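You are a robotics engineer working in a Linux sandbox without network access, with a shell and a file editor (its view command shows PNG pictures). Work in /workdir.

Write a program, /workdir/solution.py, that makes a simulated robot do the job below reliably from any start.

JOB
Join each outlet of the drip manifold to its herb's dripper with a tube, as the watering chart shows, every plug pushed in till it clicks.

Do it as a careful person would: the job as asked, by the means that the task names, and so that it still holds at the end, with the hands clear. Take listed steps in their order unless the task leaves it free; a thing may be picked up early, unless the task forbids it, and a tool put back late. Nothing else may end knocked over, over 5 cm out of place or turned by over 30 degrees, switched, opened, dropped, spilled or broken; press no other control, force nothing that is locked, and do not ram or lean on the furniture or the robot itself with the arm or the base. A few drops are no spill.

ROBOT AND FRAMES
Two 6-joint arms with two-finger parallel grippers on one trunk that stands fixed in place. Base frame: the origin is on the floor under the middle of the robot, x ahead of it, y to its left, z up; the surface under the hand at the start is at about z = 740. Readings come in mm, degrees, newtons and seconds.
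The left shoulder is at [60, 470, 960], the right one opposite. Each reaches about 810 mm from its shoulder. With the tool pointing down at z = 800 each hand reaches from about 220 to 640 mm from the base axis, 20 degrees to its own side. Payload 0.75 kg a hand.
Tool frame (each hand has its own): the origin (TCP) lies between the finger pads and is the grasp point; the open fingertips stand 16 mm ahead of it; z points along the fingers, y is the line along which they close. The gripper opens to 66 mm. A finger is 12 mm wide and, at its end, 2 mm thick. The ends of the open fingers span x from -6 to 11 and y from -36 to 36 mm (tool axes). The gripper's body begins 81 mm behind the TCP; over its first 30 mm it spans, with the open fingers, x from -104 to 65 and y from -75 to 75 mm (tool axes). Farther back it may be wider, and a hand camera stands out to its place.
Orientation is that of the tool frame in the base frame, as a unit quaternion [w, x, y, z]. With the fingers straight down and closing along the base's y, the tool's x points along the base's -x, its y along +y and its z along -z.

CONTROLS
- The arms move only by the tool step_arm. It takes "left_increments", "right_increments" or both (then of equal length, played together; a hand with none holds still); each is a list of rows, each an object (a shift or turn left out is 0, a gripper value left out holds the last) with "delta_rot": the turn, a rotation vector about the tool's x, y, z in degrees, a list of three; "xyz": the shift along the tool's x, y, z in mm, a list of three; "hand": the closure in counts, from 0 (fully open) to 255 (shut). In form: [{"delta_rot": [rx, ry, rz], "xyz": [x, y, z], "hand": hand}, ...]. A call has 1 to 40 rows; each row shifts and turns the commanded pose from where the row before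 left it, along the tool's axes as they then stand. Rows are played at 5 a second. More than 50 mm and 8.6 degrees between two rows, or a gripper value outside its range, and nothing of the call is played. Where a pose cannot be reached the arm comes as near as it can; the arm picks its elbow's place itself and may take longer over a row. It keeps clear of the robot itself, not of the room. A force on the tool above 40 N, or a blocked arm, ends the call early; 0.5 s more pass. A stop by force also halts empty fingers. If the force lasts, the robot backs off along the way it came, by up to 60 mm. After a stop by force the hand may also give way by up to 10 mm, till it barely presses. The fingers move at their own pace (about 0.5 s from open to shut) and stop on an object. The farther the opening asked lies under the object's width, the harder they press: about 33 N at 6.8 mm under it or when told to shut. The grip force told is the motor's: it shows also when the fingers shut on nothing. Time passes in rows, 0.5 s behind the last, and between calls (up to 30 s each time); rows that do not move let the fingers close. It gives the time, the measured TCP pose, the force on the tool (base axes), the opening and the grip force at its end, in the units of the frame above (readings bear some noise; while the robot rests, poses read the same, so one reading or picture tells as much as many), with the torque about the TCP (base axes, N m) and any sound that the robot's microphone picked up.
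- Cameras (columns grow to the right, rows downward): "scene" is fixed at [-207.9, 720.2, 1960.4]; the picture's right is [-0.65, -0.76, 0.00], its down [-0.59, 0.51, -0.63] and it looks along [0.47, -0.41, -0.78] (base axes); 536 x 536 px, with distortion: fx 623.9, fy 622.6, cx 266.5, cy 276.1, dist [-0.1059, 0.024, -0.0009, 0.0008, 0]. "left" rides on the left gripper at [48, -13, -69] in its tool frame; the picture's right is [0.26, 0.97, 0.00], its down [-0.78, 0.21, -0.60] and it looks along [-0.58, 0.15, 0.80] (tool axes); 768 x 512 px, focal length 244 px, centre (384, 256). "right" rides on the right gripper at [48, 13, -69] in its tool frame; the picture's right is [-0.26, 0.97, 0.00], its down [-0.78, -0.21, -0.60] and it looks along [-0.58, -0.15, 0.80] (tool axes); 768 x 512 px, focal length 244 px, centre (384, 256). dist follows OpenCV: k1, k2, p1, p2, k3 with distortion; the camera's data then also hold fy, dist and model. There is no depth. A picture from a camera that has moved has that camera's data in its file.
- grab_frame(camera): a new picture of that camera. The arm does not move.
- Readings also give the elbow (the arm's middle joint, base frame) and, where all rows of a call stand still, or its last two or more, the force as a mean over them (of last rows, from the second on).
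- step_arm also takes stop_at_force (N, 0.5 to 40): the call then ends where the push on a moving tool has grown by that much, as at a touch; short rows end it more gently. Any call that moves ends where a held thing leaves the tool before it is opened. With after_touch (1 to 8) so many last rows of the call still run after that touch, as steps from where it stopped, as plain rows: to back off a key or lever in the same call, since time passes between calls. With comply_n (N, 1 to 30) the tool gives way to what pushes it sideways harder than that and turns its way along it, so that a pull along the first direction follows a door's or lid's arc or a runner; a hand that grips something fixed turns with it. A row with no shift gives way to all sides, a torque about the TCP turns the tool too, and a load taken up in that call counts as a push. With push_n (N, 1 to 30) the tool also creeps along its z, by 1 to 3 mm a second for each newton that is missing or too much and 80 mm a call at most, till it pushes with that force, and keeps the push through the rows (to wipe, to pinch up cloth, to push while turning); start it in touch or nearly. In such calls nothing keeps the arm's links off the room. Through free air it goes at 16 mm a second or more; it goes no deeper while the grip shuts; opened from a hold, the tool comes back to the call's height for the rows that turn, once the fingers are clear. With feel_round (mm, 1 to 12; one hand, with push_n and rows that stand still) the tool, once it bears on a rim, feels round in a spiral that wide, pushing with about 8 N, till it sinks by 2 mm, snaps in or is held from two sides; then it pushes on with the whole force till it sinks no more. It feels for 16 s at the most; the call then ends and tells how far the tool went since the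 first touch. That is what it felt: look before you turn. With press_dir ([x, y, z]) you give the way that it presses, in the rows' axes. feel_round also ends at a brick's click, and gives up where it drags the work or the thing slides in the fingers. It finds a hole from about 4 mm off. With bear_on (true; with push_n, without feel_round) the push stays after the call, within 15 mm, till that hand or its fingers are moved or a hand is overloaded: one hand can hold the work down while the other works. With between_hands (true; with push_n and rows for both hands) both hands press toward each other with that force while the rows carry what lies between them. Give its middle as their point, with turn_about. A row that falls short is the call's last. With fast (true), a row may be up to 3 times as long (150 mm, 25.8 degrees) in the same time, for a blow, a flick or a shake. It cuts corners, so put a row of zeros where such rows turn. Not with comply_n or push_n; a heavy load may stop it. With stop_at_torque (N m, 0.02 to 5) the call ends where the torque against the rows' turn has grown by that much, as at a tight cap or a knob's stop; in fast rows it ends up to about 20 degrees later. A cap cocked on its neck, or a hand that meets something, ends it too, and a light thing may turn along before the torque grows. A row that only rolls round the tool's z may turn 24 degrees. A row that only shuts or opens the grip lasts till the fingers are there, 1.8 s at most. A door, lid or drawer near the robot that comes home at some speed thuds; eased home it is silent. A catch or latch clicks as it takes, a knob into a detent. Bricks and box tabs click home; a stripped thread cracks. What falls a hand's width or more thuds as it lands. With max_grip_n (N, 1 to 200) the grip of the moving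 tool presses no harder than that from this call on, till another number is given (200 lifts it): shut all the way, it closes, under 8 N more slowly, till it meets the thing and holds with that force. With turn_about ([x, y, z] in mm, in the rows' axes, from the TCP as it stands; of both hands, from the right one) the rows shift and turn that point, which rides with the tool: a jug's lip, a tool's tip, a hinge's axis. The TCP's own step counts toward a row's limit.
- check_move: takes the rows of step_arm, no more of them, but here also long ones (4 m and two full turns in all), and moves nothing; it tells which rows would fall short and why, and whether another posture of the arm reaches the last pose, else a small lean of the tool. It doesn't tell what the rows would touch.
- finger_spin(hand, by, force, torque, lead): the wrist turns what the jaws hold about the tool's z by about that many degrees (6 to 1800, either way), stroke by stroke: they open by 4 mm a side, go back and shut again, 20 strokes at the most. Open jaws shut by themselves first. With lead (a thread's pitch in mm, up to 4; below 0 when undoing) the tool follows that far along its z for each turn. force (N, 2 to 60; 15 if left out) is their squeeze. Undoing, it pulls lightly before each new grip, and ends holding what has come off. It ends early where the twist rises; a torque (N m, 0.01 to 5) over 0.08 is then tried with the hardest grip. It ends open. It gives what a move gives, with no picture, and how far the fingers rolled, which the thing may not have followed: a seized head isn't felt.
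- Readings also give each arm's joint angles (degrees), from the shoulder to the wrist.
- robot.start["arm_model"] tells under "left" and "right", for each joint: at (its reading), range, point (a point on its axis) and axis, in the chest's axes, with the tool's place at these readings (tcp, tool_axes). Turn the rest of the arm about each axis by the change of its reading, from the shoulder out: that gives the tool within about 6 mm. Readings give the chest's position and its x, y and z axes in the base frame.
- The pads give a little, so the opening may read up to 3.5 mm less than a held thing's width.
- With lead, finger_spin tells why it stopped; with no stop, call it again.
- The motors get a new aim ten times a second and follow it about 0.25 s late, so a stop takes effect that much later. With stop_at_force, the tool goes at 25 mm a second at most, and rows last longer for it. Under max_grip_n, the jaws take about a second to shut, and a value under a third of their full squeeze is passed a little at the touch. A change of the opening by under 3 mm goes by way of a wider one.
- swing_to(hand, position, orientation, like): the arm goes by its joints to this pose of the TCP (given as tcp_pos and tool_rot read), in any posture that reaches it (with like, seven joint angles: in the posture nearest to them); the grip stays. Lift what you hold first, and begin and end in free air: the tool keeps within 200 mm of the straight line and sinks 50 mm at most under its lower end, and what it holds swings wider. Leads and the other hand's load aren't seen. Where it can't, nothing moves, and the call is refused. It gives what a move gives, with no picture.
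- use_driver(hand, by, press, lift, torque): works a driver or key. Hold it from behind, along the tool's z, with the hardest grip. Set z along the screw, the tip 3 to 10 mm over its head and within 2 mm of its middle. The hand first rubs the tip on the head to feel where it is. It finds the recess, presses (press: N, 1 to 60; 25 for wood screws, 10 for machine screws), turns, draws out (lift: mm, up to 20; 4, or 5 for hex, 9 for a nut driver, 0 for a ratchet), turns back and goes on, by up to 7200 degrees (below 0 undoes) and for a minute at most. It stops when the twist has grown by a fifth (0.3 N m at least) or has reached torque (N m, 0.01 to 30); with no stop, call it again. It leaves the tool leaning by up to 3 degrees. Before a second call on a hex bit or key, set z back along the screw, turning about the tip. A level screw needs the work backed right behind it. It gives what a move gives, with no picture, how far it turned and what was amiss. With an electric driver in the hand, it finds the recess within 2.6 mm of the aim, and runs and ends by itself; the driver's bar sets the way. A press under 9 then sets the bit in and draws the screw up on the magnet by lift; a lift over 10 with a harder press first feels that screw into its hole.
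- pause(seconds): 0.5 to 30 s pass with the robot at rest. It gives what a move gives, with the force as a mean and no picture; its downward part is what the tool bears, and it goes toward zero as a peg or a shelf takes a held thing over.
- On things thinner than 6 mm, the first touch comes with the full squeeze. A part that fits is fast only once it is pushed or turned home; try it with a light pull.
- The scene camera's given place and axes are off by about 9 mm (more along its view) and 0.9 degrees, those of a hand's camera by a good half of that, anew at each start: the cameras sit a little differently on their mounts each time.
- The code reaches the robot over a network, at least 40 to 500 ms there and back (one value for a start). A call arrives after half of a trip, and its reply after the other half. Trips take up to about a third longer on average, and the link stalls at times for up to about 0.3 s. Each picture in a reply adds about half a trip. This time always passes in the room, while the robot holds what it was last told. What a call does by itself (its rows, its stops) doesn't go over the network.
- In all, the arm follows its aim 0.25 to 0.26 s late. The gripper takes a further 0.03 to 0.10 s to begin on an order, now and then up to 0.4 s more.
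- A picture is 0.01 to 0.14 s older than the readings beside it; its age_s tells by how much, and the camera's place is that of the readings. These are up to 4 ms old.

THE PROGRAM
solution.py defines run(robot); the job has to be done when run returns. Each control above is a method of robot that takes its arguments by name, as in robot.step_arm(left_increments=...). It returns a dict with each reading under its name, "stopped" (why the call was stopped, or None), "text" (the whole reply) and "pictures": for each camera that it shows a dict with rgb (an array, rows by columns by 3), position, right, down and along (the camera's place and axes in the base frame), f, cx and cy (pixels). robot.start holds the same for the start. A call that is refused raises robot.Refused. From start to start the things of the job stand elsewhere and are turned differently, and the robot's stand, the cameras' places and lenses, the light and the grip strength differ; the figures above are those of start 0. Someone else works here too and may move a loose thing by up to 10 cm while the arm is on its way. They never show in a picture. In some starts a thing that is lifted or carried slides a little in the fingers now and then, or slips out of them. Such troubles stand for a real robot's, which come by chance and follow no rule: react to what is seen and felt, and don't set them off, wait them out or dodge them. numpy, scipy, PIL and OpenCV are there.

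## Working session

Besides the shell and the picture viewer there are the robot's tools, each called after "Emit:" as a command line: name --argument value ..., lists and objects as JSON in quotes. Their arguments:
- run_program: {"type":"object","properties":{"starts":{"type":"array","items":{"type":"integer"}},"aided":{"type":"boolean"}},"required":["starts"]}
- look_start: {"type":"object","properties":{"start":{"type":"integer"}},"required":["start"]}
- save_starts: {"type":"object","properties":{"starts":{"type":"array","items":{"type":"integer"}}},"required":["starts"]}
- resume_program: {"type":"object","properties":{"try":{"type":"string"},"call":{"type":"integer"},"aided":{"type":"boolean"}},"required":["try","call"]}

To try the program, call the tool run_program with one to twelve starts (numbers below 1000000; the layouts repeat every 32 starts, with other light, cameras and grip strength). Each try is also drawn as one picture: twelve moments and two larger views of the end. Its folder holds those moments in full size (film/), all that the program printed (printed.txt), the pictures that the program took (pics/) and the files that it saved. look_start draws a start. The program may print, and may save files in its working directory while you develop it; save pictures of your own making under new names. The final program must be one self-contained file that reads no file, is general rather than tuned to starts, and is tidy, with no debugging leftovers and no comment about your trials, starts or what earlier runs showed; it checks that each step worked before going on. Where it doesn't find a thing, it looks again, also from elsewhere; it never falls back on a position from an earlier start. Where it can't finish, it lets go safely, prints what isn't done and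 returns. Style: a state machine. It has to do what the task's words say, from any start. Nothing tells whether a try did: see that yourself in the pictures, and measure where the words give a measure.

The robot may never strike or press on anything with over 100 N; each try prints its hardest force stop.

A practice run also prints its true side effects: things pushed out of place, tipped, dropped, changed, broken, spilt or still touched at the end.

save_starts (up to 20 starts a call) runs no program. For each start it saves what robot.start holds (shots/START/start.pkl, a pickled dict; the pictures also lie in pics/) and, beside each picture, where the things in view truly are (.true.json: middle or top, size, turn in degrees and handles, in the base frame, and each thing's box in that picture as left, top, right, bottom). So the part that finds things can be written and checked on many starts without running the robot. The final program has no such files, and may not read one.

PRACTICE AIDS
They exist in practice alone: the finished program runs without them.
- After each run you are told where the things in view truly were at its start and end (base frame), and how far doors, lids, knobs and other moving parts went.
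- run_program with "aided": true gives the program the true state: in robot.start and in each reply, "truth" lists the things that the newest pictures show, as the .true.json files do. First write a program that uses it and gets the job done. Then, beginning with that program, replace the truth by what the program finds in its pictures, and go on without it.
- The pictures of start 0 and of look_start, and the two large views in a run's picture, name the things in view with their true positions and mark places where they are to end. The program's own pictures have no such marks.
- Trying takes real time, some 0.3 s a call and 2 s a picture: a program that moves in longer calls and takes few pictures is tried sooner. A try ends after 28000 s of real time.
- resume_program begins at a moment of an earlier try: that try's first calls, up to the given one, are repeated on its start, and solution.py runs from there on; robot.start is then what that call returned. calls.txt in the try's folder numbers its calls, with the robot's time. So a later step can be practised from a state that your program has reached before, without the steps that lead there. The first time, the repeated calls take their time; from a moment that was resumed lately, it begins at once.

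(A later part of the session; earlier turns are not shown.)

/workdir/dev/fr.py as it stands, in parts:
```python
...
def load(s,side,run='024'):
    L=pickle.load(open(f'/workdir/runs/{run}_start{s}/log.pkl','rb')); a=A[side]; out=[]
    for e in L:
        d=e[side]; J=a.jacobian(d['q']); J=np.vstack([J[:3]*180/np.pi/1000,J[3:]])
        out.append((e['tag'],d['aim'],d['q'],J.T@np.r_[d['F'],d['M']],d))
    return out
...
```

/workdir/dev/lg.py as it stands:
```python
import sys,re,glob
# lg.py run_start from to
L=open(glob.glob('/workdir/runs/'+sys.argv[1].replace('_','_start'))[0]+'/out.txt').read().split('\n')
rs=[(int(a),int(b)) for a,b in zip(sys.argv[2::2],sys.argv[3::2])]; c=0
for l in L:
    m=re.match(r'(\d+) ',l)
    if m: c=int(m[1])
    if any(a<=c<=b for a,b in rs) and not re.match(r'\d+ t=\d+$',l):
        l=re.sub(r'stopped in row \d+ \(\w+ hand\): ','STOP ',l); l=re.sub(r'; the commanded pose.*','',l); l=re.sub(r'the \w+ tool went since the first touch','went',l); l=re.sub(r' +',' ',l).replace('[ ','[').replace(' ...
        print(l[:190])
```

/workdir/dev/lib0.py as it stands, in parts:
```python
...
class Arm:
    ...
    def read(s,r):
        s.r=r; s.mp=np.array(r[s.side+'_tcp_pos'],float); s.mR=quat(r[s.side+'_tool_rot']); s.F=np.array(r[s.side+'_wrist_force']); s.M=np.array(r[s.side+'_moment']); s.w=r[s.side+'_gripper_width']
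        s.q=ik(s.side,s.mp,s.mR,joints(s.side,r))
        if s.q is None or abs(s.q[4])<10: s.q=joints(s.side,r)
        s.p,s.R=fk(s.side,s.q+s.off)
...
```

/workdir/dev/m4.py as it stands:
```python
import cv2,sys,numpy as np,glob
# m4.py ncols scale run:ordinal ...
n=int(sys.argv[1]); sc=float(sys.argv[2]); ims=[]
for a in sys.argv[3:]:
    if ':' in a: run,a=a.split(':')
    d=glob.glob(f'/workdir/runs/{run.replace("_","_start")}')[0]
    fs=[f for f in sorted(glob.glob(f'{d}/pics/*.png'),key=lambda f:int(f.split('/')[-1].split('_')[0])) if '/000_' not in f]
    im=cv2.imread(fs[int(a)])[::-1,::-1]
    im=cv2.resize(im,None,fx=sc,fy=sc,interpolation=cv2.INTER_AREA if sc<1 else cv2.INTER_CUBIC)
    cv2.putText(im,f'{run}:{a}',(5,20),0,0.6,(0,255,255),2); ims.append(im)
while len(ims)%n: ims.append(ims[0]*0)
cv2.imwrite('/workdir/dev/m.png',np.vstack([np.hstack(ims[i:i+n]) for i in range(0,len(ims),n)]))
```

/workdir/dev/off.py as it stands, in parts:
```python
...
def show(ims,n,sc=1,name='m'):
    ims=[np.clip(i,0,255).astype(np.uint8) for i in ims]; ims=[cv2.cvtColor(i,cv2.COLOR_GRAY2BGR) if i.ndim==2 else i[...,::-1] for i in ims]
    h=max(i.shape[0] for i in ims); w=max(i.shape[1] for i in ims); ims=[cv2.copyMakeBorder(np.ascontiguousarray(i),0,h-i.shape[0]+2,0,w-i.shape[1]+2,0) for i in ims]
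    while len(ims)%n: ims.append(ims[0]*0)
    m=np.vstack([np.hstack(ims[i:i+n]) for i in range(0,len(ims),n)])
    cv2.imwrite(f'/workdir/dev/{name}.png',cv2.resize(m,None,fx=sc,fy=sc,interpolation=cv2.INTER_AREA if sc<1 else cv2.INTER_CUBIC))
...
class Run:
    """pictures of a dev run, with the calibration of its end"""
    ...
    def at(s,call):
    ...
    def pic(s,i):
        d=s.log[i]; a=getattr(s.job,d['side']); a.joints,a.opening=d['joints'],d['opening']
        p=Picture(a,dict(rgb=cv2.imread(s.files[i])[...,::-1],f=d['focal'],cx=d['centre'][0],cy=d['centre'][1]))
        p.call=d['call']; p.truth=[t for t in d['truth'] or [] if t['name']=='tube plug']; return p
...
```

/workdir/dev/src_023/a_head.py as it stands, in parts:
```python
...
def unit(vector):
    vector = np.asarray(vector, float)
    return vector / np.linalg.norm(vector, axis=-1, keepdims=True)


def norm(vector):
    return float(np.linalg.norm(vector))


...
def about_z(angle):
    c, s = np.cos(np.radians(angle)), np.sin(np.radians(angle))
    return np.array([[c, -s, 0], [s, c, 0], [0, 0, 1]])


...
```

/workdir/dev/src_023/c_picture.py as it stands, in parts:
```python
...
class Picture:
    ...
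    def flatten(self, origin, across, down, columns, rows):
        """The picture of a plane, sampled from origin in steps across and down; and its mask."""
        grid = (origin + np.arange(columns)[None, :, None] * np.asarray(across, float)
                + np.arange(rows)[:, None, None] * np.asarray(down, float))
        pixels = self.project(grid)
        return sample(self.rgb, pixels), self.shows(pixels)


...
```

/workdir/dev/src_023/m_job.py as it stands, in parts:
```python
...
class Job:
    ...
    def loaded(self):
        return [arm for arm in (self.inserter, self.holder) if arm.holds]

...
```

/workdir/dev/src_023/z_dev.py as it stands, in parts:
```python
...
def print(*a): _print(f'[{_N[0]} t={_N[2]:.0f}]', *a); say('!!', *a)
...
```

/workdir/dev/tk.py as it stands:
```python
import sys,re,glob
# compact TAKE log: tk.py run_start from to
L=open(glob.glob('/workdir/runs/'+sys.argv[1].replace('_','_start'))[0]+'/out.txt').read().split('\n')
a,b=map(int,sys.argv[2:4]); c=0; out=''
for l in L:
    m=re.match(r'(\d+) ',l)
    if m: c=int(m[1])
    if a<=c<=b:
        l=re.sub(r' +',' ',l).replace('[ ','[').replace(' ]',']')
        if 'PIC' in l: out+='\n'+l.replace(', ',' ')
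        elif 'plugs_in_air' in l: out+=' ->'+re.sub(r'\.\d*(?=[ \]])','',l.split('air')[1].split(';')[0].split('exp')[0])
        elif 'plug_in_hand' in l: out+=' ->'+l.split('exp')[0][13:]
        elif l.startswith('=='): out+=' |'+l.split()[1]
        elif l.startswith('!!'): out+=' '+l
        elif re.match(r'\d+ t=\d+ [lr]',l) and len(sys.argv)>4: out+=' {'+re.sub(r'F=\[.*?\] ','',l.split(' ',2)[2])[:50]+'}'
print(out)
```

```bash
cd /workdir/dev; cat > leans.py <<'EOF'
exec(open('off.py').read())
import re
vec=lambda s:[np.fromstring(x,sep=' ') for x in re.findall(r'\[(.*?)\]',s)]
out={}
for d in sorted(glob.glob(f'/workdir/runs/{sys.argv[1]}_start*')):
    R=Run(d.split('/')[-1]); T=open(d+'/out.txt').read().split('\n== ')
    for i,b in enumerate(T):
        if b.startswith('TAKE'):
            call=int(b.split()[2]); j=R.at(call); g=j.loaded[0]; m=[l for l in b.split('\n') if 'merged' in l]
            kind=('near' if j.plugged else 'far')+('P' if g.by_plug else '')+' taker '+g.partner.side[0]
            res=(re.findall(r'!! TAKE: (.*)',b) or ['ok'])[0][-14:]
            first=T[i-1].startswith('PRESENT') and not T[i-2].startswith('RECOVER')
            if not first: continue
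            if not m: out.setdefault(kind,[]).append(f'{d.split("start")[1]}@{call} none {res}'); continue
            p,ax=vec(m[0])[:2]; h=about_z(-75*g.partner.sign); a=unit(ax)@h; off=(p-j.hanging.middle)@h
            ih=re.findall(r'plug_in_hand.*?pitch (\d+)',b)
            out.setdefault(kind,[]).append(f'{d.split("start")[1]}@{call} t{norm(g.load.middle[[0]]):.0f} f{np.degrees(np.arctan2(a[0],-a[2])):.0f} s{g.partner.sign*np.degrees(np.arcsin(a[1])):.0f} o{off[0]:.0f},{g.partner.sign*off[1]:.0f},{off[2]:.0f} n{b.count("PIC")} p{ih[0] if ih else "-"} {res if res!="ok" else ""}')
for k,v in sorted(out.items()): print(k,len(v)); print('  '+' | '.join(v))
EOF
python leans.py 023
```

```text
far taker l 12
  10@256 t58 f3 s-12 o-3,6,0 n6 p49  | 10@329 none  plug is found | 10@403 t56 f4 s-9 o1,-1,1 n6 p49  | 2@273 t58 f-1 s-12 o-7,5,-1 n6 p49  | 2@342 t53 f-19 s-14 o7,1,-31 n8 p- en the fingers | 2@428 t58 f3 s-9 o-4,5,4 n6 p50  | 3@284 t58 f3 s-7 o-8,6,3 n6 p49  | 3@378 t58 f6 s-10 o-5,11,6 n6 p50  | 3@476 t52 f-5 s4 o-0,5,-24 n6 p51  | 5@309 t59 f2 s-12 o-10,6,4 n6 p49  | 5@377 t58 f5 s-9 o-9,7,9 n7 p49  | 8@277 t56 f3 s-10 o-6,8,-2 n6 p51 
far taker r 35
  0@40 t54 f2 s1 o-11,5,-4 n6 p49  | 0@113 t60 f3 s-9 o-6,3,-2 n6 p49  | 0@185 t28 f-10 s23 o-2,1,-32 n6 p49  | 1@40 t58 f2 s-12 o-3,2,3 n6 p45  | 1@115 t59 f3 s-9 o-8,-0,-4 n6 p49  | 1@235 none  plug is found | 10@40 t57 f-1 s-8 o-4,8,10 n6 p51  | 10@109 t60 f3 s-9 o0,6,3 n7 p54  | 10@186 t56 f5 s-9 o-4,7,-1 n6 p50  | 11@40 t58 f-3 s-7 o-3,-2,-5 n8 p- en the fingers | 11@132 t57 f-3 s-7 o-4,-3,-14 n7 p46  | 11@227 t45 f-2 s32 o-5,8,50 n5 p- ug is not seen | 11@282 none ug is not seen | 12@40 t59 f-1 s-11 o-10,5,-0 n6 p50  | 12@111 t59 f1 s-12 o-9,3,-4 n6 p51  | 2@40 t57 f-2 s2 o-4,8,0 n6 p51  | 2@116 t55 f-3 s12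 o-4,10,4 n6 p50  | 2@199 t62 f0 s-12 o-1,6,-1 n7 p50  | 3@41 t49 f-11 s11 o-9,10,8 n6 p49  | 3@128 t59 f4 s-9 o-9,1,-0 n6 p50  | 3@213 t56 f-1 s-11 o-12,-1,-10 n6 p50  | 5@41 t58 f-3 s-11 o-4,5,-3 n6 p47  | 5@144 t59 f3 s-9 o-5,5,-3 n6 p49  | 5@229 t58 f4 s-9 o-4,3,-4 n6 p50  | 6@40 t44 f-16 s26 o10,-4,23 n8 p45  | 6@163 t54 f-1 s4 o-5,10,-71 n7 p58  | 6@189 t54 f-2 s2 o-5,5,-63 n6 p46  | 6@210 t54 f-1 s2 o-8,4,-64 n6 p48  | 7@40 t57 f1 s-25 o4,-1,5 n6 p47  | 8@43 t58 f-0 s-11 o-11,12,-2 n6 p50  | 8@117 t57 f1 s-12 o-15,13,-4 n6 p50  | 8@195 t57 f4 s-8 o-14,8,-7 n6 p49  | 9@131 t59 f-9 s-10 o-3,-3,-3 n8 p- ug is not seen | 9@285 t57 f13 s-2 o2,-2,-6 n9 p49  | 9@366 t47 f4 s-9 o-7,0,-23 n6 p49 
farP taker l 2
  1@133 t6 f2 s-16 o-34,-1,-21 n7 p49  | 5@162 t6 f3 s-15 o-36,-2,-21 n6 p47 
near taker l 13
  10@284 t58 f7 s-13 o-1,-5,-10 n6 p51  | 10@431 t56 f9 s-27 o3,-6,-4 n9 p38  | 12@188 none ug is not seen | 2@301 t58 f7 s-13 o-3,-3,-3 n6 p55  | 2@453 t58 f13 s-12 o-4,-5,1 n6 p51  | 3@309 t58 f11 s-15 o-7,-7,-11 n6 p52  | 3@403 t58 f15 s-12 o-0,-3,-1 n6 p50  | 3@504 t52 f20 s-12 o-8,0,-18 n6 p53  | 5@334 t59 f8 s-12 o-5,-2,0 n6 p51  | 5@404 t58 f13 s-9 o1,-6,-4 n6 p51  | 7@149 none ug is not seen | 8@302 t56 f17 s-14 o-2,-1,-2 n7 p53 ut on the plug | 9@475 t57 f5 s-12 o7,7,-6 n6 p50 
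near taker r 28
  0@65 t54 f14 s1 o11,14,-11 n6 p49  | 0@141 t60 f10 s-12 o3,-2,0 n6 p49  | 0@210 t28 f42 s1 o-9,-11,-30 n7 p83 ut on the plug | 1@65 t58 f7 s-17 o0,-10,-7 n7 p51  | 10@65 t57 f7 s-2 o4,7,-4 n6 p51  | 10@136 t60 f10 s-11 o6,-4,-4 n7 p51  | 10@211 t56 f9 s-10 o8,-6,-6 n6 p50  | 11@87 t58 f8 s-11 o2,-7,-6 n6 p50  | 11@159 t57 f12 s-10 o2,-4,-7 n6 p48  | 12@68 t59 f6 s-11 o-1,1,-10 n6 p51  | 12@136 t59 f6 s-12 o-2,-1,-4 n6 p51  | 2@68 t57 f10 s5 o-6,2,-8 n7 p50  | 2@153 t55 f11 s12 o14,38,-10 n7 p51  | 2@232 t62 f6 s-13 o5,4,-5 n7 p48  | 3@66 t49 f15 s21 o-16,-1,-14 n6 p48  | 3@171 t59 f10 s-11 o1,-8,-4 n7 p49  | 3@239 t56 f7 s-12 o2,-3,1 n6 p49  | 5@78 t58 f4 s-11 o11,3,-10 n8 p51  | 5@254 t58 f10 s-10 o2,-8,-6 n6 p50  | 6@69 none  plug is found | 6@235 none ug is not seen | 7@65 t57 f-1 s-29 o-12,-22,-9 n7 p49  | 8@68 t58 f2 s-6 o-1,5,-7 n6 p51  | 8@148 t57 f3 s-6 o-4,5,-5 n6 p51  | 8@220 t57 f8 s-6 o3,-0,-9 n6 p50  | 9@223 t59 f6 s-12 o4,-3,-8 n7 p49  | 9@319 t57 f6 s-20 o7,2,-8 n7 p36  | 9@391 t47 f12 s-10 o3,-9,1 n7 p51 
```

```bash
cd /workdir/dev; python lg.py 023_2 478 546 | cut -c1-170 | grep -v "^ *settled"; echo; python lg.py 023_3 433 452 | cut -c1-170
```

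```text
478 t=750 l1 [414 76 815] F=[0 0 1] w=27.5
479 t=752 l5 [374 78 825] F=[2 -4 -3] w=27.5
480 t=753 l2 [315 80 865] F=[2 -3 -3] w=27.5
== CHOOSE call 480 outlet 3 real 2343
== FETCH call 480 outlet 1 real 2343
481 t=761 l37 [344 348 1029] F=[-3 2 -1] w=27.5
482 t=762 r1 [335 -256 1035] F=[0 0 0] w=65.5
483 t=764 r3 [375 -252 999] F=[-3 -2 -1] w=65.5
484 PIC 139 right
 plan_pick [335.1 -227.3 747. ] [-52 -86 -1] q=0.97 -> [360.9 -177.6 743.4] tail 56.0 open 24.0 cost 0.1 z [0. 0. -100.]
 plan_pick [418.2 -324.3 746.9] [-45 -89 -1] q=0.94 -> [448. -276.8 743.2] tail 56.0 open 24.0 cost 0.2 z [0. 0. -100.]
485 t=766 r8 [361 -178 852] F=[-3 -2 1] w=65.5
486 PIC 140 right
 plan_pick [336.4 -226.4 747.3] [-55 -83 -7] q=0.78 -> [363.8 -177.7 747.2] tail 56.0 open 24.0 cost 0.9 z [0. 0. -100.]
487 t=768 r2 [363 -178 790] F=[0 0 2] w=65.5
488 PIC 141 right
 plan_pick [336.7 -226.1 747.5] [-56 -83 0] q=0.56 -> [364.9 -177.9 743.6] tail 56.0 open 24.0 cost 1.8 z [0. 0. -100.]
489 t=769 r1 [363 -179 788] F=[0 0 2] w=24.0
490 t=770 r2 [367 -176 773] F=[-2 -3 1] w=24.0
491 t=771 r1 [365 -179 771] F=[3 3 -2] w=24.0
492 t=772 r1 [367 -178 773] F=[0 0 -2] w=24.0
493 t=775 r13 [369 -178 758] F=[-2 1 1] w=24.2 STOP the force on the tool changed by as much as was asked
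494 t=776 r1 [366 -180 758] F=[-1 -1 0] w=0.0
!! FETCH: the fingers have not shut on one tube
== RECOVER call 494 outlet 1 real 2368
496 t=778 l1 [346 347 1031] F=[0 0 0] w=27.5
497 t=780 r1 [366 -180 758] F=[-2 -2 -1] w=27.0
498 t=783 r14 [338 -249 1030] F=[4 3 1] w=27.0
== FETCH call 498 outlet 1 real 2377
499 t=784 r1 [337 -250 1030] F=[4 2 2] w=66.0
!! FETCH: the right arm has no way to [305. 15. 1040.]
== RECOVER call 499 outlet 1 real 2378
501 t=787 l1 [346 347 1031] F=[0 0 0] w=27.5
502 t=788 r1 [337 -251 1030] F=[3 2 0] w=66.0
== FETCH call 502 outlet 1 real 2380
503 t=788 r1 [337 -251 1030] F=[3 2 0] w=66.0
504 t=791 r8 [362 -55 1045] F=[-5 -6 -4] w=66.0
505 PIC 142 right
 plan_pick [333.1 -227.7 746.9] [-56 -83 0] q=0.81 -> [362.9 -180.4 743.1] tail 56.0 open 24.0 cost 0.8 z [0. 0. -100.]
 plan_pick [418.6 -320.7 746.8] [-59 -80 0] q=0.58 -> [450.7 -274.8 743. ] tail 56.0 open 24.0 cost 1.7 z [0. 0. -100.]
506 t=794 r9 [451 -274 850] F=[0 1 1] w=66.0
507 PIC 143 right
 plan_pick [419. -318.3 747.3] [-31 -94 -15] q=0.92 -> [437.6 -266.2 751.5] tail 56.0 open 24.0 cost 0.3 z [0. 0. -100.]
508 t=795 r2 [437 -264 795] F=[1 0 1] w=66.0
509 PIC 144 right
 plan_pick [419.2 -318.3 748.1] [-33 -92 -21] q=0.69 -> [439.2 -267.3 755.8] tail 56.0 open 24.0 cost 1.2 z [0. 0. -100.]
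510 t=797 r1 [436 -264 793] F=[0 0 0] w=23.8
511 t=798 r1 [440 -267 786] F=[0 1 2] w=23.8
512 t=800 r8 [440 -267 761] F=[-1 1 2] w=23.8
513 t=801 r1 [440 -268 761] F=[0 0 2] w=23.8
514 t=802 r1 [441 -270 761] F=[-2 -1 1] w=0.8
!! FETCH: the fingers have not shut on one tube
== RECOVER call 514 outlet 1 real 2396
516 t=805 l1 [346 347 1031] F=[1 0 -1] w=27.5
517 t=806 r1 [441 -269 760] F=[0 1 1] w=26.8
518 t=810 r15 [334 -252 1028] F=[3 1 0] w=26.8
== FETCH call 518 outlet 1 real 2405
519 t=811 r1 [333 -252 1027] F=[3 2 1] w=65.8
520 t=813 r7 [290 -40 1064] F=[-4 -6 -3] w=65.8
521 PIC 145 right
 plan_pick [331.8 -227.3 746.9] [-57 -82 0] q=0.86 -> [364.4 -181.8 743.2] tail 56.0 open 24.0 cost 0.6 z [0. 0. -100.]
522 t=816 r8 [365 -182 852] F=[1 0 1] w=65.8
523 PIC 146 right
 plan_pick [332.3 -227.7 747.2] [-49 -86 -14] q=0.89 -> [356.7 -177.9 750.8] tail 56.0 open 24.0 cost 0.4 z [0. 0. -100.]
524 t=817 r2 [357 -177 793] F=[1 1 1] w=65.8
525 PIC 147 right
 plan_pick [332.7 -227.1 748.1] [-52 -85 0] q=0.53 -> [358.9 -177.7 743.8] tail 56.0 open 24.0 cost 1.9 z [0. 0. -100.]
526 t=818 r1 [357 -176 792] F=[-1 0 2] w=24.5
527 t=819 r2 [359 -177 773] F=[0 0 1] w=24.5
528 t=820 r1 [361 -177 774] F=[-3 -3 2] w=24.5
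529 t=822 r10 [362 -177 758] F=[0 1 1] w=24.8 STOP the force on the tool changed by as much as was asked
530 t=824 r1 [360 -178 758] F=[-1 -1 0] w=0.5
!! FETCH: the fingers have not shut on one tube
== LET_GO call 530 outlet 1 real 2421
== RECOVER call 530 outlet 1 real 2421
532 t=826 l1 [346 347 1031] F=[0 0 0] w=27.5
533 t=827 r1 [360 -180 758] F=[-3 -2 0] w=27.5
534 t=831 r14 [337 -250 1030] F=[2 4 1] w=27.5
== FETCH call 534 outlet 1 real 2429
535 t=832 r1 [337 -251 1030] F=[3 4 2] w=66.0
536 t=834 r8 [338 -20 1020] F=[-4 -6 -2] w=66.0
537 PIC 148 right
 plan_pick [328.1 -228.1 746.7] [-56 -83 0] q=0.81 -> [358.6 -181.3 742.8] tail 56.0 open 24.0 cost 0.8 z [0. 0. -100.]
 plan_pick [418.9 -315.3 746.8] [-35 -94 -1] q=0.67 -> [451.8 -270.8 743.3] tail 56.0 open 24.0 cost 1.3 z [0. 0. -100.]
538 t=837 r8 [358 -182 849] F=[2 5 -1] w=66.0
539 PIC 149 right
 plan_pick [327.9 -227.6 747.5] [-48 -88 -6] q=0.75 -> [351.6 -177. 746.6] tail 56.0 open 24.0 cost 1.0 z [0. 0. -100.]
540 t=839 r2 [352 -176 790] F=[0 0 2] w=66.0
541 PIC 150 right
 plan_pick [328. -227.3 748.5] [-50 -87 0] q=0.53 -> [352.7 -177.1 744.4] tail 56.0 open 24.0 cost 1.9 z [0. 0. -100.]
542 t=840 r1 [352 -176 789] F=[-1 0 0] w=24.5
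543 t=841 r2 [354 -175 776] F=[-3 -2 1] w=24.5
544 t=842 r1 [354 -176 774] F=[0 0 1] w=24.5
545 t=844 r8 [352 -179 758] F=[-1 -1 0] w=24.5 STOP the force on the tool changed by as much as was asked
546 t=845 r1 [353 -179 758] F=[1 0 -1] w=0.5
!! FETCH: the fingers have not shut on one tube
!! Not done: outlet 2 is not joined to its dripper.


433 t=646 l37 [335 350 1027] F=[-3 1 -2] w=26.5
434 t=647 r1 [346 -248 1035] F=[-1 1 -1] w=65.5
435 t=649 r3 [382 -248 996] F=[-3 -2 -1] w=65.5
436 PIC 117 right
 plan_pick [524.1 -202. 746.8] [-78 -63 0] q=0.92 -> [560. -176.7 742.7] tail 44.0 open 19.5 cost 2.5 z [11. 25. -96.]
 plan_pick [546.6 -230.2 746.8] [-85 -52 0] q=0.92 -> [583.1 -205.6 742.7] tail 44.0 open 24.0 cost 0.8 z [0. 0. -100.]
437 t=650 r3 [491 -247 995] F=[-4 -3 -2] w=65.5
438 PIC 118 right
 plan_pick [524. -202.8 747.1] [-80 -61 0] q=0.83 -> [559.4 -176.9 743.3] tail 44.0 open 19.5 cost 2.9 z [12. 24. -96.]
 plan_pick [547. -231.7 747.1] [-81 -59 -1] q=0.89 -> [582.6 -205.9 743.5] tail 44.0 open 24.0 cost 0.9 z [0. 0. -100.]
439 t=653 r6 [589 -196 846] F=[-8 -4 -1] w=65.5
440 PIC 119 right
 plan_pick [524.3 -202.4 746.8] [-79 -61 0] q=1.00 -> [567.5 -174. 742.7] tail 52.0 open 19.5 cost 2.4 z [33. 29. -90.]
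 plan_pick [547.2 -231.1 747. ] [-80 -61 0] q=1.00 -> [582.9 -205.6 742.8] tail 44.0 open 24.0 cost 0.5 z [0. 0. -100.]
441 t=654 r2 [588 -200 783] F=[1 0 2] w=65.5
442 PIC 120 right
 plan_pick [547.3 -231.1 747.1] [-79 -61 0] q=1.00 -> [582.9 -205.5 743. ] tail 44.0 open 24.0 cost 0.5 z [0. 0. -100.]
 plan_pick [524.4 -202.3 746.7] [-79 -61 0] q=0.78 -> [567.2 -173.5 742.5] tail 52.0 open 19.5 cost 3.3 z [32. 29. -90.]
443 t=655 r1 [586 -202 778] F=[-3 -2 2] w=24.6
444 t=656 r1 [586 -202 765] F=[4 2 0] w=24.6
445 t=657 r2 [583 -201 764] F=[7 4 -2] w=24.6
446 t=658 r1 [585 -197 768] F=[-1 1 -3] w=24.6
447 t=658 r1 [587 -200 770] F=[2 1 -2] w=24.6
 settled [0.8 -0.6 0.6]
448 t=660 r14 [588 -199 770] F=[2 1 0] w=24.6 STOP the force on the tool changed by as much as was asked
449 t=660 r11 [588 -199 764] F=[3 2 0] w=24.6 STOP the force on the tool changed by as much as was asked
450 t=662 r8 [587 -199 765] F=[-4 -3 0] w=24.6 STOP the force on the tool changed by as much as was asked
451 t=663 r1 [588 -199 765] F=[-4 -2 1] w=0.0
!! FETCH: the fingers have not shut on one tube
== RECOVER call 451 outlet 1 real 2040
```

```bash
cd /workdir/dev; python m4.py 2 0.8 023_2:140 141 023_3:120 023_5:133; python lg.py 023_5 436 494 | grep -E "PIC|plan_pick|!!" | cut -c1-150
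```

```text
438 PIC 119 right
 plan_pick [413.6 -56.6 746.7] [-87 -49 0] q=0.97 none
 plan_pick [395.4 -23.5 746.8] [-88 -47 0] q=0.94 -> [451.9 -18.1 742.7] tail 64.0 open 15.0 cost 3.5 z [39. 7. -92.]
440 PIC 120 right
442 PIC 121 right
 plan_pick [395.3 -18.9 746.9] [-88 -47 0] q=1.00 none
 plan_pick [413.2 -52.2 746.9] [-88 -48 0] q=1.00 none
!! FETCH: the tube is not where it was
!! FETCH: the right arm has no way to [305. 15. 1040.]
453 PIC 122 right
 plan_pick [396.9 -20.3 747. ] [-88 -48 0] q=0.92 none
 plan_pick [414.7 -53.8 747. ] [-87 -49 0] q=0.94 none
455 PIC 123 right
 plan_pick [417.1 -52.6 746.9] [-87 -49 1] q=1.00 none
 plan_pick [398.8 -19.4 746.9] [-87 -50 0] q=0.97 none
458 PIC 124 right
 plan_pick [412.5 -55.9 746.7] [-87 -49 0] q=0.92 none
 plan_pick [394.7 -22.4 746.6] [-88 -47 0] q=0.92 -> [448.7 -14.7 742.7] tail 60.0 open 15.0 cost 3.5 z [38. 10. -92.]
460 PIC 125 right
462 PIC 126 right
 plan_pick [395.1 -19.2 746.5] [-88 -47 1] q=1.00 none
 plan_pick [412.9 -52.2 746.6] [-87 -48 1] q=1.00 none
!! FETCH: the tube is not where it was
469 PIC 127 right
 plan_pick [396.7 -19.8 746.9] [-87 -50 0] q=0.86 none
 plan_pick [414.6 -53.3 746.9] [-86 -51 0] q=0.89 none
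471 PIC 128 right
 plan_pick [418.4 -52.5 746.9] [-87 -50 0] q=0.92 none
 plan_pick [400.1 -19.3 747. ] [-86 -51 0] q=0.92 none
474 PIC 129 right
 plan_pick [411.9 -56.6 746.8] [-87 -50 0] q=0.92 none
 plan_pick [394.2 -23.2 746.9] [-88 -48 0] q=0.94 -> [451. -17.8 742.8] tail 64.0 open 15.0 cost 3.5 z [39. 7. -92.]
476 PIC 130 right
 plan_pick [418. -52.5 746.7] [-88 -48 0] q=0.94 none
 plan_pick [399.9 -19. 746.6] [-88 -48 0] q=0.94 none
478 PIC 131 right
 plan_pick [395.6 -18.9 746.5] [-88 -47 0] q=1.00 none
 plan_pick [413.4 -52. 746.6] [-88 -48 0] q=1.00 none
!! FETCH: the tube is not where it was
485 PIC 132 right
 plan_pick [396.4 -19.9 746.9] [-87 -50 0] q=0.89 none
 plan_pick [414.2 -53.2 747. ] [-87 -49 0] q=0.89 none
487 PIC 133 right
 plan_pick [417.8 -51.7 747. ] [-87 -50 0] q=0.97 none
 plan_pick [399.7 -18.2 747. ] [-89 -46 0] q=1.00 none
490 PIC 134 right
 plan_pick [414.4 -54.5 746.6] [-87 -49 0] q=0.92 none
 plan_pick [396.4 -21.2 746.7] [-88 -48 0] q=0.92 -> [452.8 -16.3 742.6] tail 64.0 open 15.0 cost 3.6 z [39. 6. -92.]
492 PIC 135 right
494 PIC 136 right
 plan_pick [395.8 -18.9 746.7] [-88 -47 0] q=1.00 none
 plan_pick [413.9 -52.2 746.3] [-88 -48 0] q=1.00 none
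!! FETCH: the tube is not where it was
!! Not done: outlet 2 is not joined to its dripper.
```

View /workdir/dev/m.png

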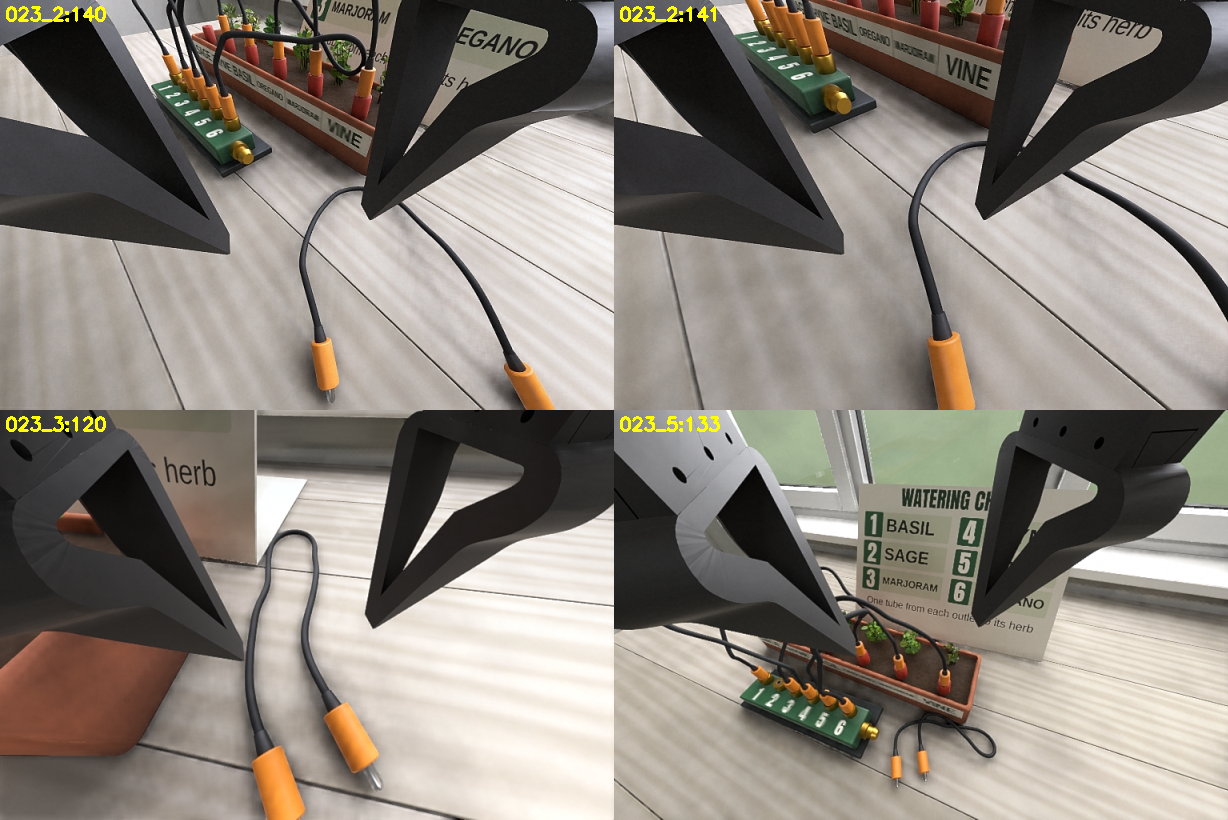

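```bash
cd /workdir/dev; python tk.py 023_6 150 260 | cut -c1-200; python tk.py 023_11 190 292 | cut -c1-200
```

```text
151 PIC 48 left
153 PIC 49 left
155 PIC 50 left
157 PIC 51 left |PRESENT |TAKE
166 PIC 52 right (372 -42 905 5) (398 -68 907 5) (272 23 1151 62) (270 7 1142 49) -> [372 -30 902] [12 -16 -98] q=0.83
168 PIC 53 right (362 -48 904 3) (388 -74 905 3) (272 23 1151 62) (270 7 1142 49) -> [362 -40 904] [7 -7 -99] q=0.72
170 PIC 54 right (362 -48 904 3) (388 -74 905 3) (272 23 1151 62) (270 7 1142 49) -> [362 -41 904] [7 -4 -100] q=0.92
172 PIC 55 right (362 -48 904 3) (381 -74 905 1) (272 22 1151 62) (270 7 1142 49) -> [363 -44 905] [4 2 -100] q=0.94
175 PIC 56 right (363 -45 904 2) (374 -77 904 1) (272 22 1151 62) (270 6 1142 49) -> [362 -40 905] [4 2 -100] q=0.92
177 PIC 57 right (363 -45 904 2) (375 -77 904 1) (272 22 1151 62) (270 6 1142 49) -> [363 -40 904] [4 2 -100] q=0.92
179 PIC 58 right (364 -45 904 3) (355 -72 905 6) (272 22 1151 62) (270 6 1142 49) -> [10.5 0.4 1.7] pitch 58 q=0.39  |CARRY |INSERT
181 PIC 59 right (493 -61 890 8) (462 -101 881 9) (421 32 1092 61) (413 17 1085 52) !! INSERT: the plug is not clearly seen between the fingers |RECOVER |CARRY |INSERT
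184 PIC 60 right (493 -58 892 8) (463 -100 883 8) (418 31 1095 61) (410 17 1088 51) -> [-3.8 0.5 23.5] pitch 72 q=0.36  !! INSERT: the plug does not get to its socket as it sits in the right hand |REC
192 PIC 61 right (358 -48 912 1) (388 -69 912 2) (274 27 1160 61) (273 11 1150 48) -> [356 -28 902] [4 -7 -100] q=0.92
194 PIC 62 right (358 -48 912 1) (388 -69 912 2) (274 27 1160 61) (273 11 1150 48) -> [358 -40 912] [3 -6 -100] q=0.97
196 PIC 63 right (358 -48 912 1) (388 -69 912 2) (274 27 1160 61) (273 11 1150 48) -> [357 -40 912] [3 -4 -100] q=0.94
198 PIC 64 right (359 -46 912 1) (379 -68 912 2) (274 27 1160 61) (273 11 1150 48) -> [360 -42 913] [3 0 -100] q=0.86
201 PIC 65 right (362 -39 911 2) (373 -68 911 2) (274 27 1160 61) (273 11 1150 48) -> [362 -34 912] [2 0 -100] q=0.92
203 PIC 66 right (364 -39 911 2) (357 -63 912 6) (274 26 1160 62) (273 11 1150 47) -> [15.3 -0.3 -4.9] pitch 46 q=0.72  |CARRY |INSERT
205 PIC 67 right (500 -45 884 3) (488 -60 879 8) (420 34 1096 64) (416 19 1085 48) -> [19.2 2.4 9.3] pitch 20 q=0.58  !! INSERT: the plug does not get to its socket as it sits in the right hand |RECOV
213 PIC 68 right (355 -50 910 2) (388 -65 911 2) (273 25 1160 62) (273 10 1150 47) -> [353 -29 901] [0 -4 -100] q=0.92
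215 PIC 69 right (355 -50 910 2) (388 -65 911 2) (273 25 1160 62) (273 10 1151 47) -> [355 -43 911] [2 -1 -100] q=0.97
217 PIC 70 right (355 -50 910 2) (388 -65 911 2) (273 25 1160 62) (273 10 1151 47) -> [355 -43 911] [2 -3 -100] q=0.97
219 PIC 71 right (355 -50 910 2) (382 -62 910 2) (273 25 1160 62) (273 10 1151 47) -> [356 -46 911] [1 1 -100] q=0.92
222 PIC 72 right (356 -49 910 3) (394 -49 911 4) (273 25 1161 62) (273 10 1151 47) -> [356 -44 911] [0 5 -100] q=0.86
224 PIC 73 right (358 -49 911 3) (393 -55 911 3) (273 25 1161 62) (273 10 1151 47) -> [5. -0.1 7.1] pitch 48 q=0.67  |CARRY |INSERT
226 PIC 74 right (488 -68 889 1) (536 -81 874 5) (419 32 1097 64) (416 17 1086 47) -> [5.3 -0.1 6.9] pitch 47 q=0.61 
228 PIC 75 right (506 -39 858 0) (536 -70 854 1) (418 31 1097 64) (417 18 1085 46) -> [5.4 -0.1 6.9] pitch 48 q=0.58  |PRESENT |TAKE
238 PIC 76 right (361 21 913 50) (366 8 903 27) -> 
240 PIC 77 right (361 21 913 50) (366 8 903 27) -> 
242 PIC 78 right (360 22 912 50) (366 8 902 27) -> [363 25 894] [-25 41 -88] q=0 
244 PIC 79 right (359 20 912 50) (368 9 902 27) -> 
246 PIC 80 right (358 21 911 50) (367 9 902 27) ->  !! TAKE: the hanging plug is not seen |RECOVER |PRESENT |TAKE
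254 PIC 81 right (363 24 915 50) (370 10 905 27) -> 
256 PIC 82 right (363 24 915 50) (370 10 905 27) -> 
258 PIC 83 right (363 24 915 50) (370 11 905 27) -> 
260 PIC 84 right (363 24 915 50) (370 11 905 27) ->  !! TAKE: no hanging plug is found !! Not done: outlet 1 is not joined to its dripper. !! Not done: outlet 2 is not joined to its dripper. !! Not do

192 PIC 61 left
194 PIC 62 left
198 PIC 63 left
200 PIC 64 left
202 PIC 65 left
204 PIC 66 left !! FETCH: the left arm has no way to [351. -125. 745.] |RECOVER |FETCH
213 PIC 67 left
215 PIC 68 left
217 PIC 69 left
219 PIC 70 left |PRESENT |TAKE
230 PIC 71 right (362 -48 1025 42) (302 -4 1114 19) -> [356 -17 1025] [56 -3 -83] q=0 
232 PIC 72 right (362 -48 1025 42) (302 -4 1114 19) -> [362 -43 1025] [51 -21 -84] q=0.64
234 PIC 73 right (362 -48 1025 42) (302 -4 1115 19) -> [360 -40 1025] [51 -16 -85] q=0 
236 PIC 74 right (362 -48 1025 42) (302 -4 1115 19) -> 
238 PIC 75 right (362 -48 1025 42) (302 -4 1115 19) ->  !! TAKE: the hanging plug is not seen |RECOVER |PRESENT |TAKE
246 PIC 76 right (368 -43 1028 42) (307 -1 1117 19) -> [363 -19 1030] [57 -1 -83] q=0 
248 PIC 77 right (368 -43 1028 42) (307 0 1117 19) -> 
250 PIC 78 right (368 -43 1028 42) (307 0 1117 19) -> [367 -37 1028] [50 -19 -84] q=0.61
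252 PIC 79 right (368 -42 1028 42) (307 0 1117 19) -> [367 -37 1028] [51 -17 -84] q=0.58
254 PIC 80 right (368 -42 1028 42) (307 0 1117 19) -> 
256 PIC 81 right (368 -42 1028 42) (307 0 1117 19) ->  !! TAKE: the hanging plug is not seen |RECOVER |PRESENT |TAKE
264 PIC 82 right (366 -44 1029 42) (305 -2 1118 19) -> [362 -18 1031] [57 -1 -82] q=0.64
266 PIC 83 right (366 -44 1029 42) (305 -2 1118 20) -> [365 -39 1030] [51 -18 -84] q=0.64
268 PIC 84 right (366 -44 1030 42) (305 -2 1118 20) -> [364 -39 1029] [50 -17 -85] q=0 
270 PIC 85 right (366 -44 1030 42) (305 -2 1118 20) -> [365 -38 1030] [59 -34 -73] q=0.56
273 PIC 86 right (364 -39 1031 41) (305 -2 1118 19) -> [363 -37 1031] [52 -40 -75] q=0.78
275 PIC 87 right (367 -38 1033 42) (305 -2 1118 19) -> [3.6 0. 8.2] pitch 50 q=0.42  |CARRY |INSERT
277 PIC 88 right (490 -139 894 3) (457 -88 1052 27) -> [1.7 0.1 10.6] pitch 82 q=0.64  !! INSERT: the plug does not get to its socket as it sits in the right hand |RECOVER |REGRIP |PRESENT |TAKE
285 PIC 89 right (353 -33 988 34) (306 0 1120 20) -> 
287 PIC 90 right (353 -33 988 34) (306 0 1121 20) -> [354 56 966] [46 -32 -83] q=0 
289 PIC 91 right (354 -28 986 34) (307 1 1121 19) -> 
291 PIC 92 right (356 -24 986 34) (307 2 1121 19) ->  !! TAKE: the hanging plug is not seen !! Not done: outlet 1 is not joined to its dripper. !! Not done: outlet 2 is not joined to its dripper. !! N
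```

```bash
cd /workdir/dev; python m4.py 3 0.62 023_6:48 50 51 023_11:61 63 66 68 70 71; python lg.py 023_11 188 226 | grep -E "plan_pick|w=[0-9]\.|!!"| cut -c1-150;  python lg.py 023_6 150 163 | grep -E "plan_pick|w=[0-9]\.|!!"| cut -c1-150
```

```text
 plan_pick [400.4 254.4 746.7] [-78 62 0] q=0.83 none
 plan_pick [423. 284.5 746.8] [-79 62 0] q=0.86 none
 plan_pick [401. 254.8 746.9] [-80 60 0] q=0.97 -> [460.8 244.1 742.8] tail 68.0 open 15.0 cost 3.4 z [20. -28. -94.]
 plan_pick [294.2 -114.6 746.9] [-97 24 0] q=0.97 -> [349. -126.2 742.7] tail 56.0 open 19.5 cost 2.3 z [36. -25. -90.]
 plan_pick [423.8 285.1 746.9] [-79 62 0] q=1.00 -> [483.8 265. 742.8] tail 68.0 open 15.0 cost 3.5 z [37. -13. -92.]
 plan_pick [301.9 -77.5 746.9] [-97 23 0] q=0.97 none
 plan_pick [423.7 284. 746.8] [-79 62 0] q=0.97 -> [460.6 260.7 742.8] tail 44.0 open 13.0 cost 4.6 z [40. -8. -91.]
 plan_pick [400.9 253.8 746.8] [-78 62 0] q=1.00 -> [460.1 242.9 742.8] tail 68.0 open 15.0 cost 3.6 z [20. -28. -94.]
 plan_pick [293. -116.6 747. ] [-97 25 0] q=0.97 -> [339.8 -126.9 743. ] tail 48.0 open 19.5 cost 2.6 z [38. -22. -90.]
 plan_pick [300.7 -79.2 746.9] [-97 26 0] q=1.00 -> [347.6 -88.8 743. ] tail 48.0 open 24.0 cost 1.3 z [40. -4. -91.]
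 plan_pick [302.8 -76.6 745.6] [-98 20 1] q=0.89 none
 plan_pick [295.4 -114.3 745.2] [-98 21 1] q=0.92 -> [350.2 -125.9 740.6] tail 56.0 open 19.5 cost 2.5 z [36. -25. -90.]
!! FETCH: the left arm has no way to [351. -125. 745.]
 plan_pick [401.1 254.4 747. ] [-80 60 0] q=0.97 -> [461.3 243.5 742.9] tail 68.0 open 15.0 cost 3.1 z [19. -28. -94.]
 plan_pick [423.5 284.7 747. ] [-79 61 0] q=0.94 -> [460.8 261.6 742.9] tail 44.0 open 14.0 cost 4.0 z [39. -11. -91.]
 plan_pick [294.1 -115.5 746.9] [-97 24 0] q=0.97 none
 plan_pick [301.7 -78.2 746.9] [-97 24 0] q=0.97 none
 plan_pick [400.9 254.6 746.9] [-79 61 0] q=1.00 -> [460.5 243.5 742.7] tail 68.0 open 15.0 cost 3.3 z [19. -28. -94.]
 plan_pick [423.7 284.9 746.9] [-77 64 0] q=0.97 -> [460.7 261.5 742.8] tail 44.0 open 13.0 cost 4.2 z [40. -8. -91.]
 plan_pick [424.1 285.9 746.5] [-80 60 0] q=1.00 -> [461.2 263. 742.3] tail 44.0 open 13.0 cost 4.4 z [40. -8. -91.]
 plan_pick [401.3 255.5 746.4] [-80 60 1] q=1.00 -> [460.9 244.9 742.1] tail 68.0 open 15.0 cost 3.6 z [20. -28. -94.]
 plan_pick [401.6 255.3 746.8] [-80 60 0] q=1.00 -> [461.3 245.2 742.8] tail 68.0 open 15.0 cost 4.0 z [20. -28. -94.]
225 t=309 l1 [459 250 758] F=[-3 2 0] w=4.2
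226 t=314 l19 [328 252 1169] F=[0 0 -4] w=4.2
 plan_pick [427.8 310.6 747. ] [-100 -8 0] q=0.94 -> [471.6 313.9 742.9] tail 44.0 open 24.0 cost 2.1 z [59. 4. -81.]
 plan_pick [426.8 334.3 747. ] [-99 -15 0] q=1.00 -> [482.1 343. 742.8] tail 56.0 open 24.0 cost 1.4 z [57. 13. -81.]
 plan_pick [446. 429.4 746.9] [-91 41 0] q=0.61 -> [489.9 394.5 742.8] tail 56.0 open 24.0 cost 2.0 z [16. -14. -98.]
 plan_pick [450. 433.6 747. ] [-71 71 0] q=0.86 -> [486.8 397. 743. ] tail 52.0 open 24.0 cost 1.2 z [16. -13. -98.]
 plan_pick [442.1 418.4 746.9] [-90 43 0] q=0.64 -> [485.6 398.4 742.8] tail 48.0 open 24.0 cost 2.2 z [17. -12. -98.]
 plan_pick [448.6 433.5 747.7] [-72 69 0] q=0.86 -> [485.5 396.9 743.7] tail 52.0 open 24.0 cost 1.2 z [15. -14. -98.]
 plan_pick [440.7 418.2 747.3] [-90 43 0] q=0.78 -> [484.2 397.9 743.1] tail 48.0 open 24.0 cost 1.7 z [17. -12. -98.]
 plan_pick [448.6 433.7 747.3] [-71 70 0] q=0.75 -> [485.7 397.3 743.1] tail 52.0 open 24.0 cost 1.6 z [15. -14. -98.]
 plan_pick [440.3 418.5 748.3] [-91 42 8] q=0.72 -> [483.9 398.9 740.4] tail 48.0 open 24.0 cost 1.9 z [17. -12. -98.]
161 t=236 l1 [492 388 758] F=[0 -1 1] w=4.0
162 t=240 l17 [332 399 1172] F=[0 1 -3] w=3.6
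163 t=244 l15 [297 -13 1194] F=[-2 5 -5] w=3.6
```

View /workdir/dev/m.png

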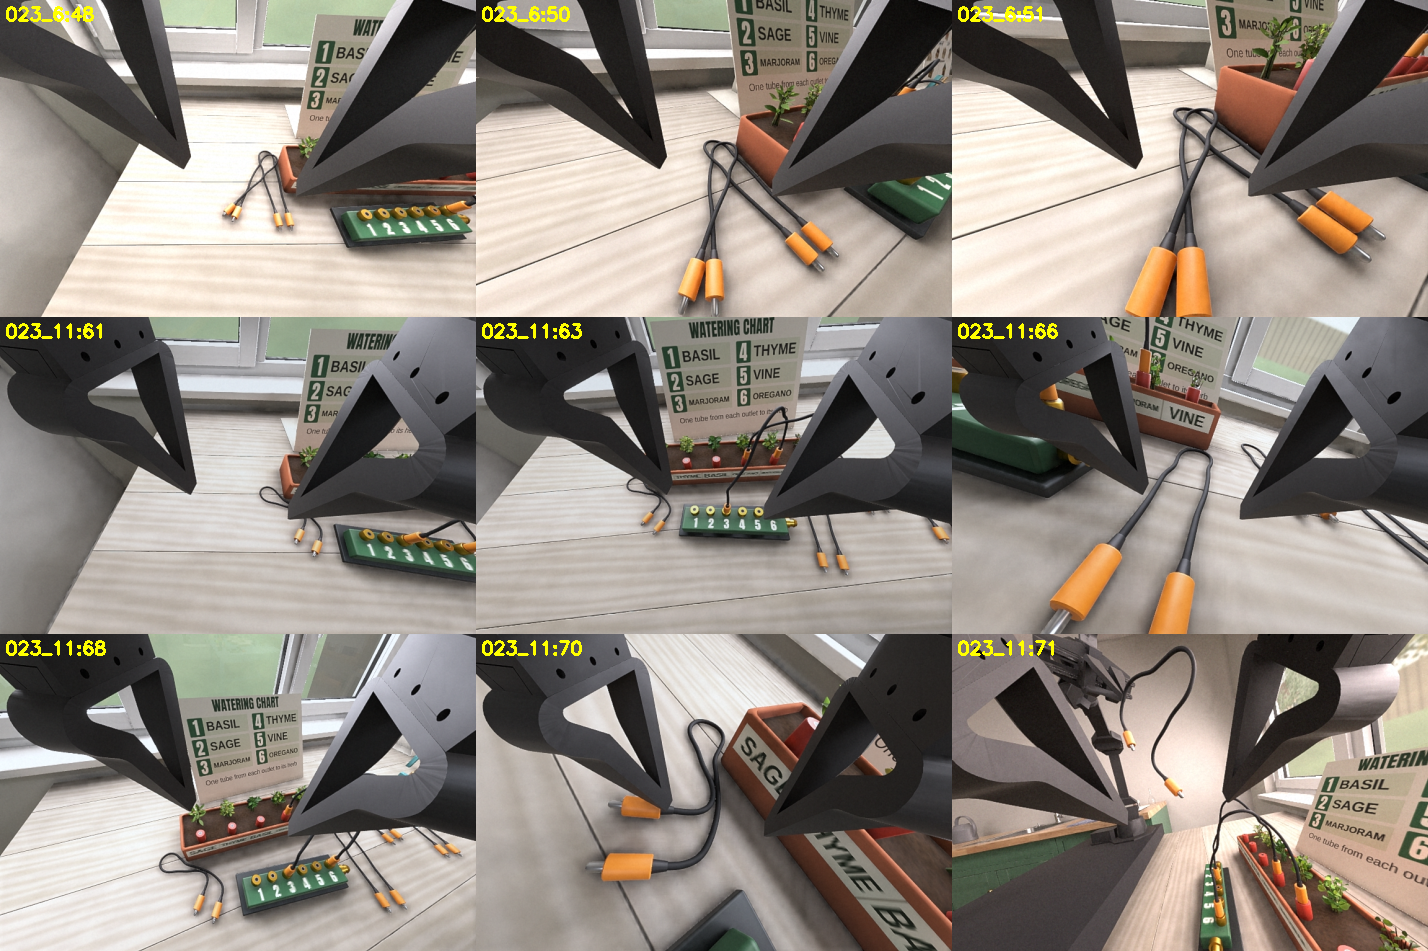

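```bash
cd /workdir/dev; cat > top.py <<'EOF'
exec(open('off.py').read())
ims=[]
for a in sys.argv[2:]:
    run,n=a.split(':'); R=Run(run.replace('_','_start')); p=R.pic(int(n)); y0=620 if p.arm.side=='left' else 20
    im,sh=p.flatten(np.array([740,y0,743.]),[0,-1.3,0],[-1.3,0,0],400,370); im=np.ascontiguousarray(im); cv2.putText(im,a,(5,20),0,0.6,(255,0,0),2); ims.append(im)
show(ims,int(sys.argv[1]),0.85)
EOF
for s in 6 1 10; do python lg.py 023_$s 28 240 | grep -A6 "== FETCH" | grep PIC | tr '\n' ' ' | sed 's/([^)]*)//g'; echo; done; python top.py 4 023_6:3 023_6:48 023_1:3 023_1:61 023_10:2 023_10:92 023_9:3 023_11:3
```

```text
151 PIC 48 left 
103 PIC 33 left 223 PIC 60 left 
98 PIC 32 left 174 PIC 53 left 
```

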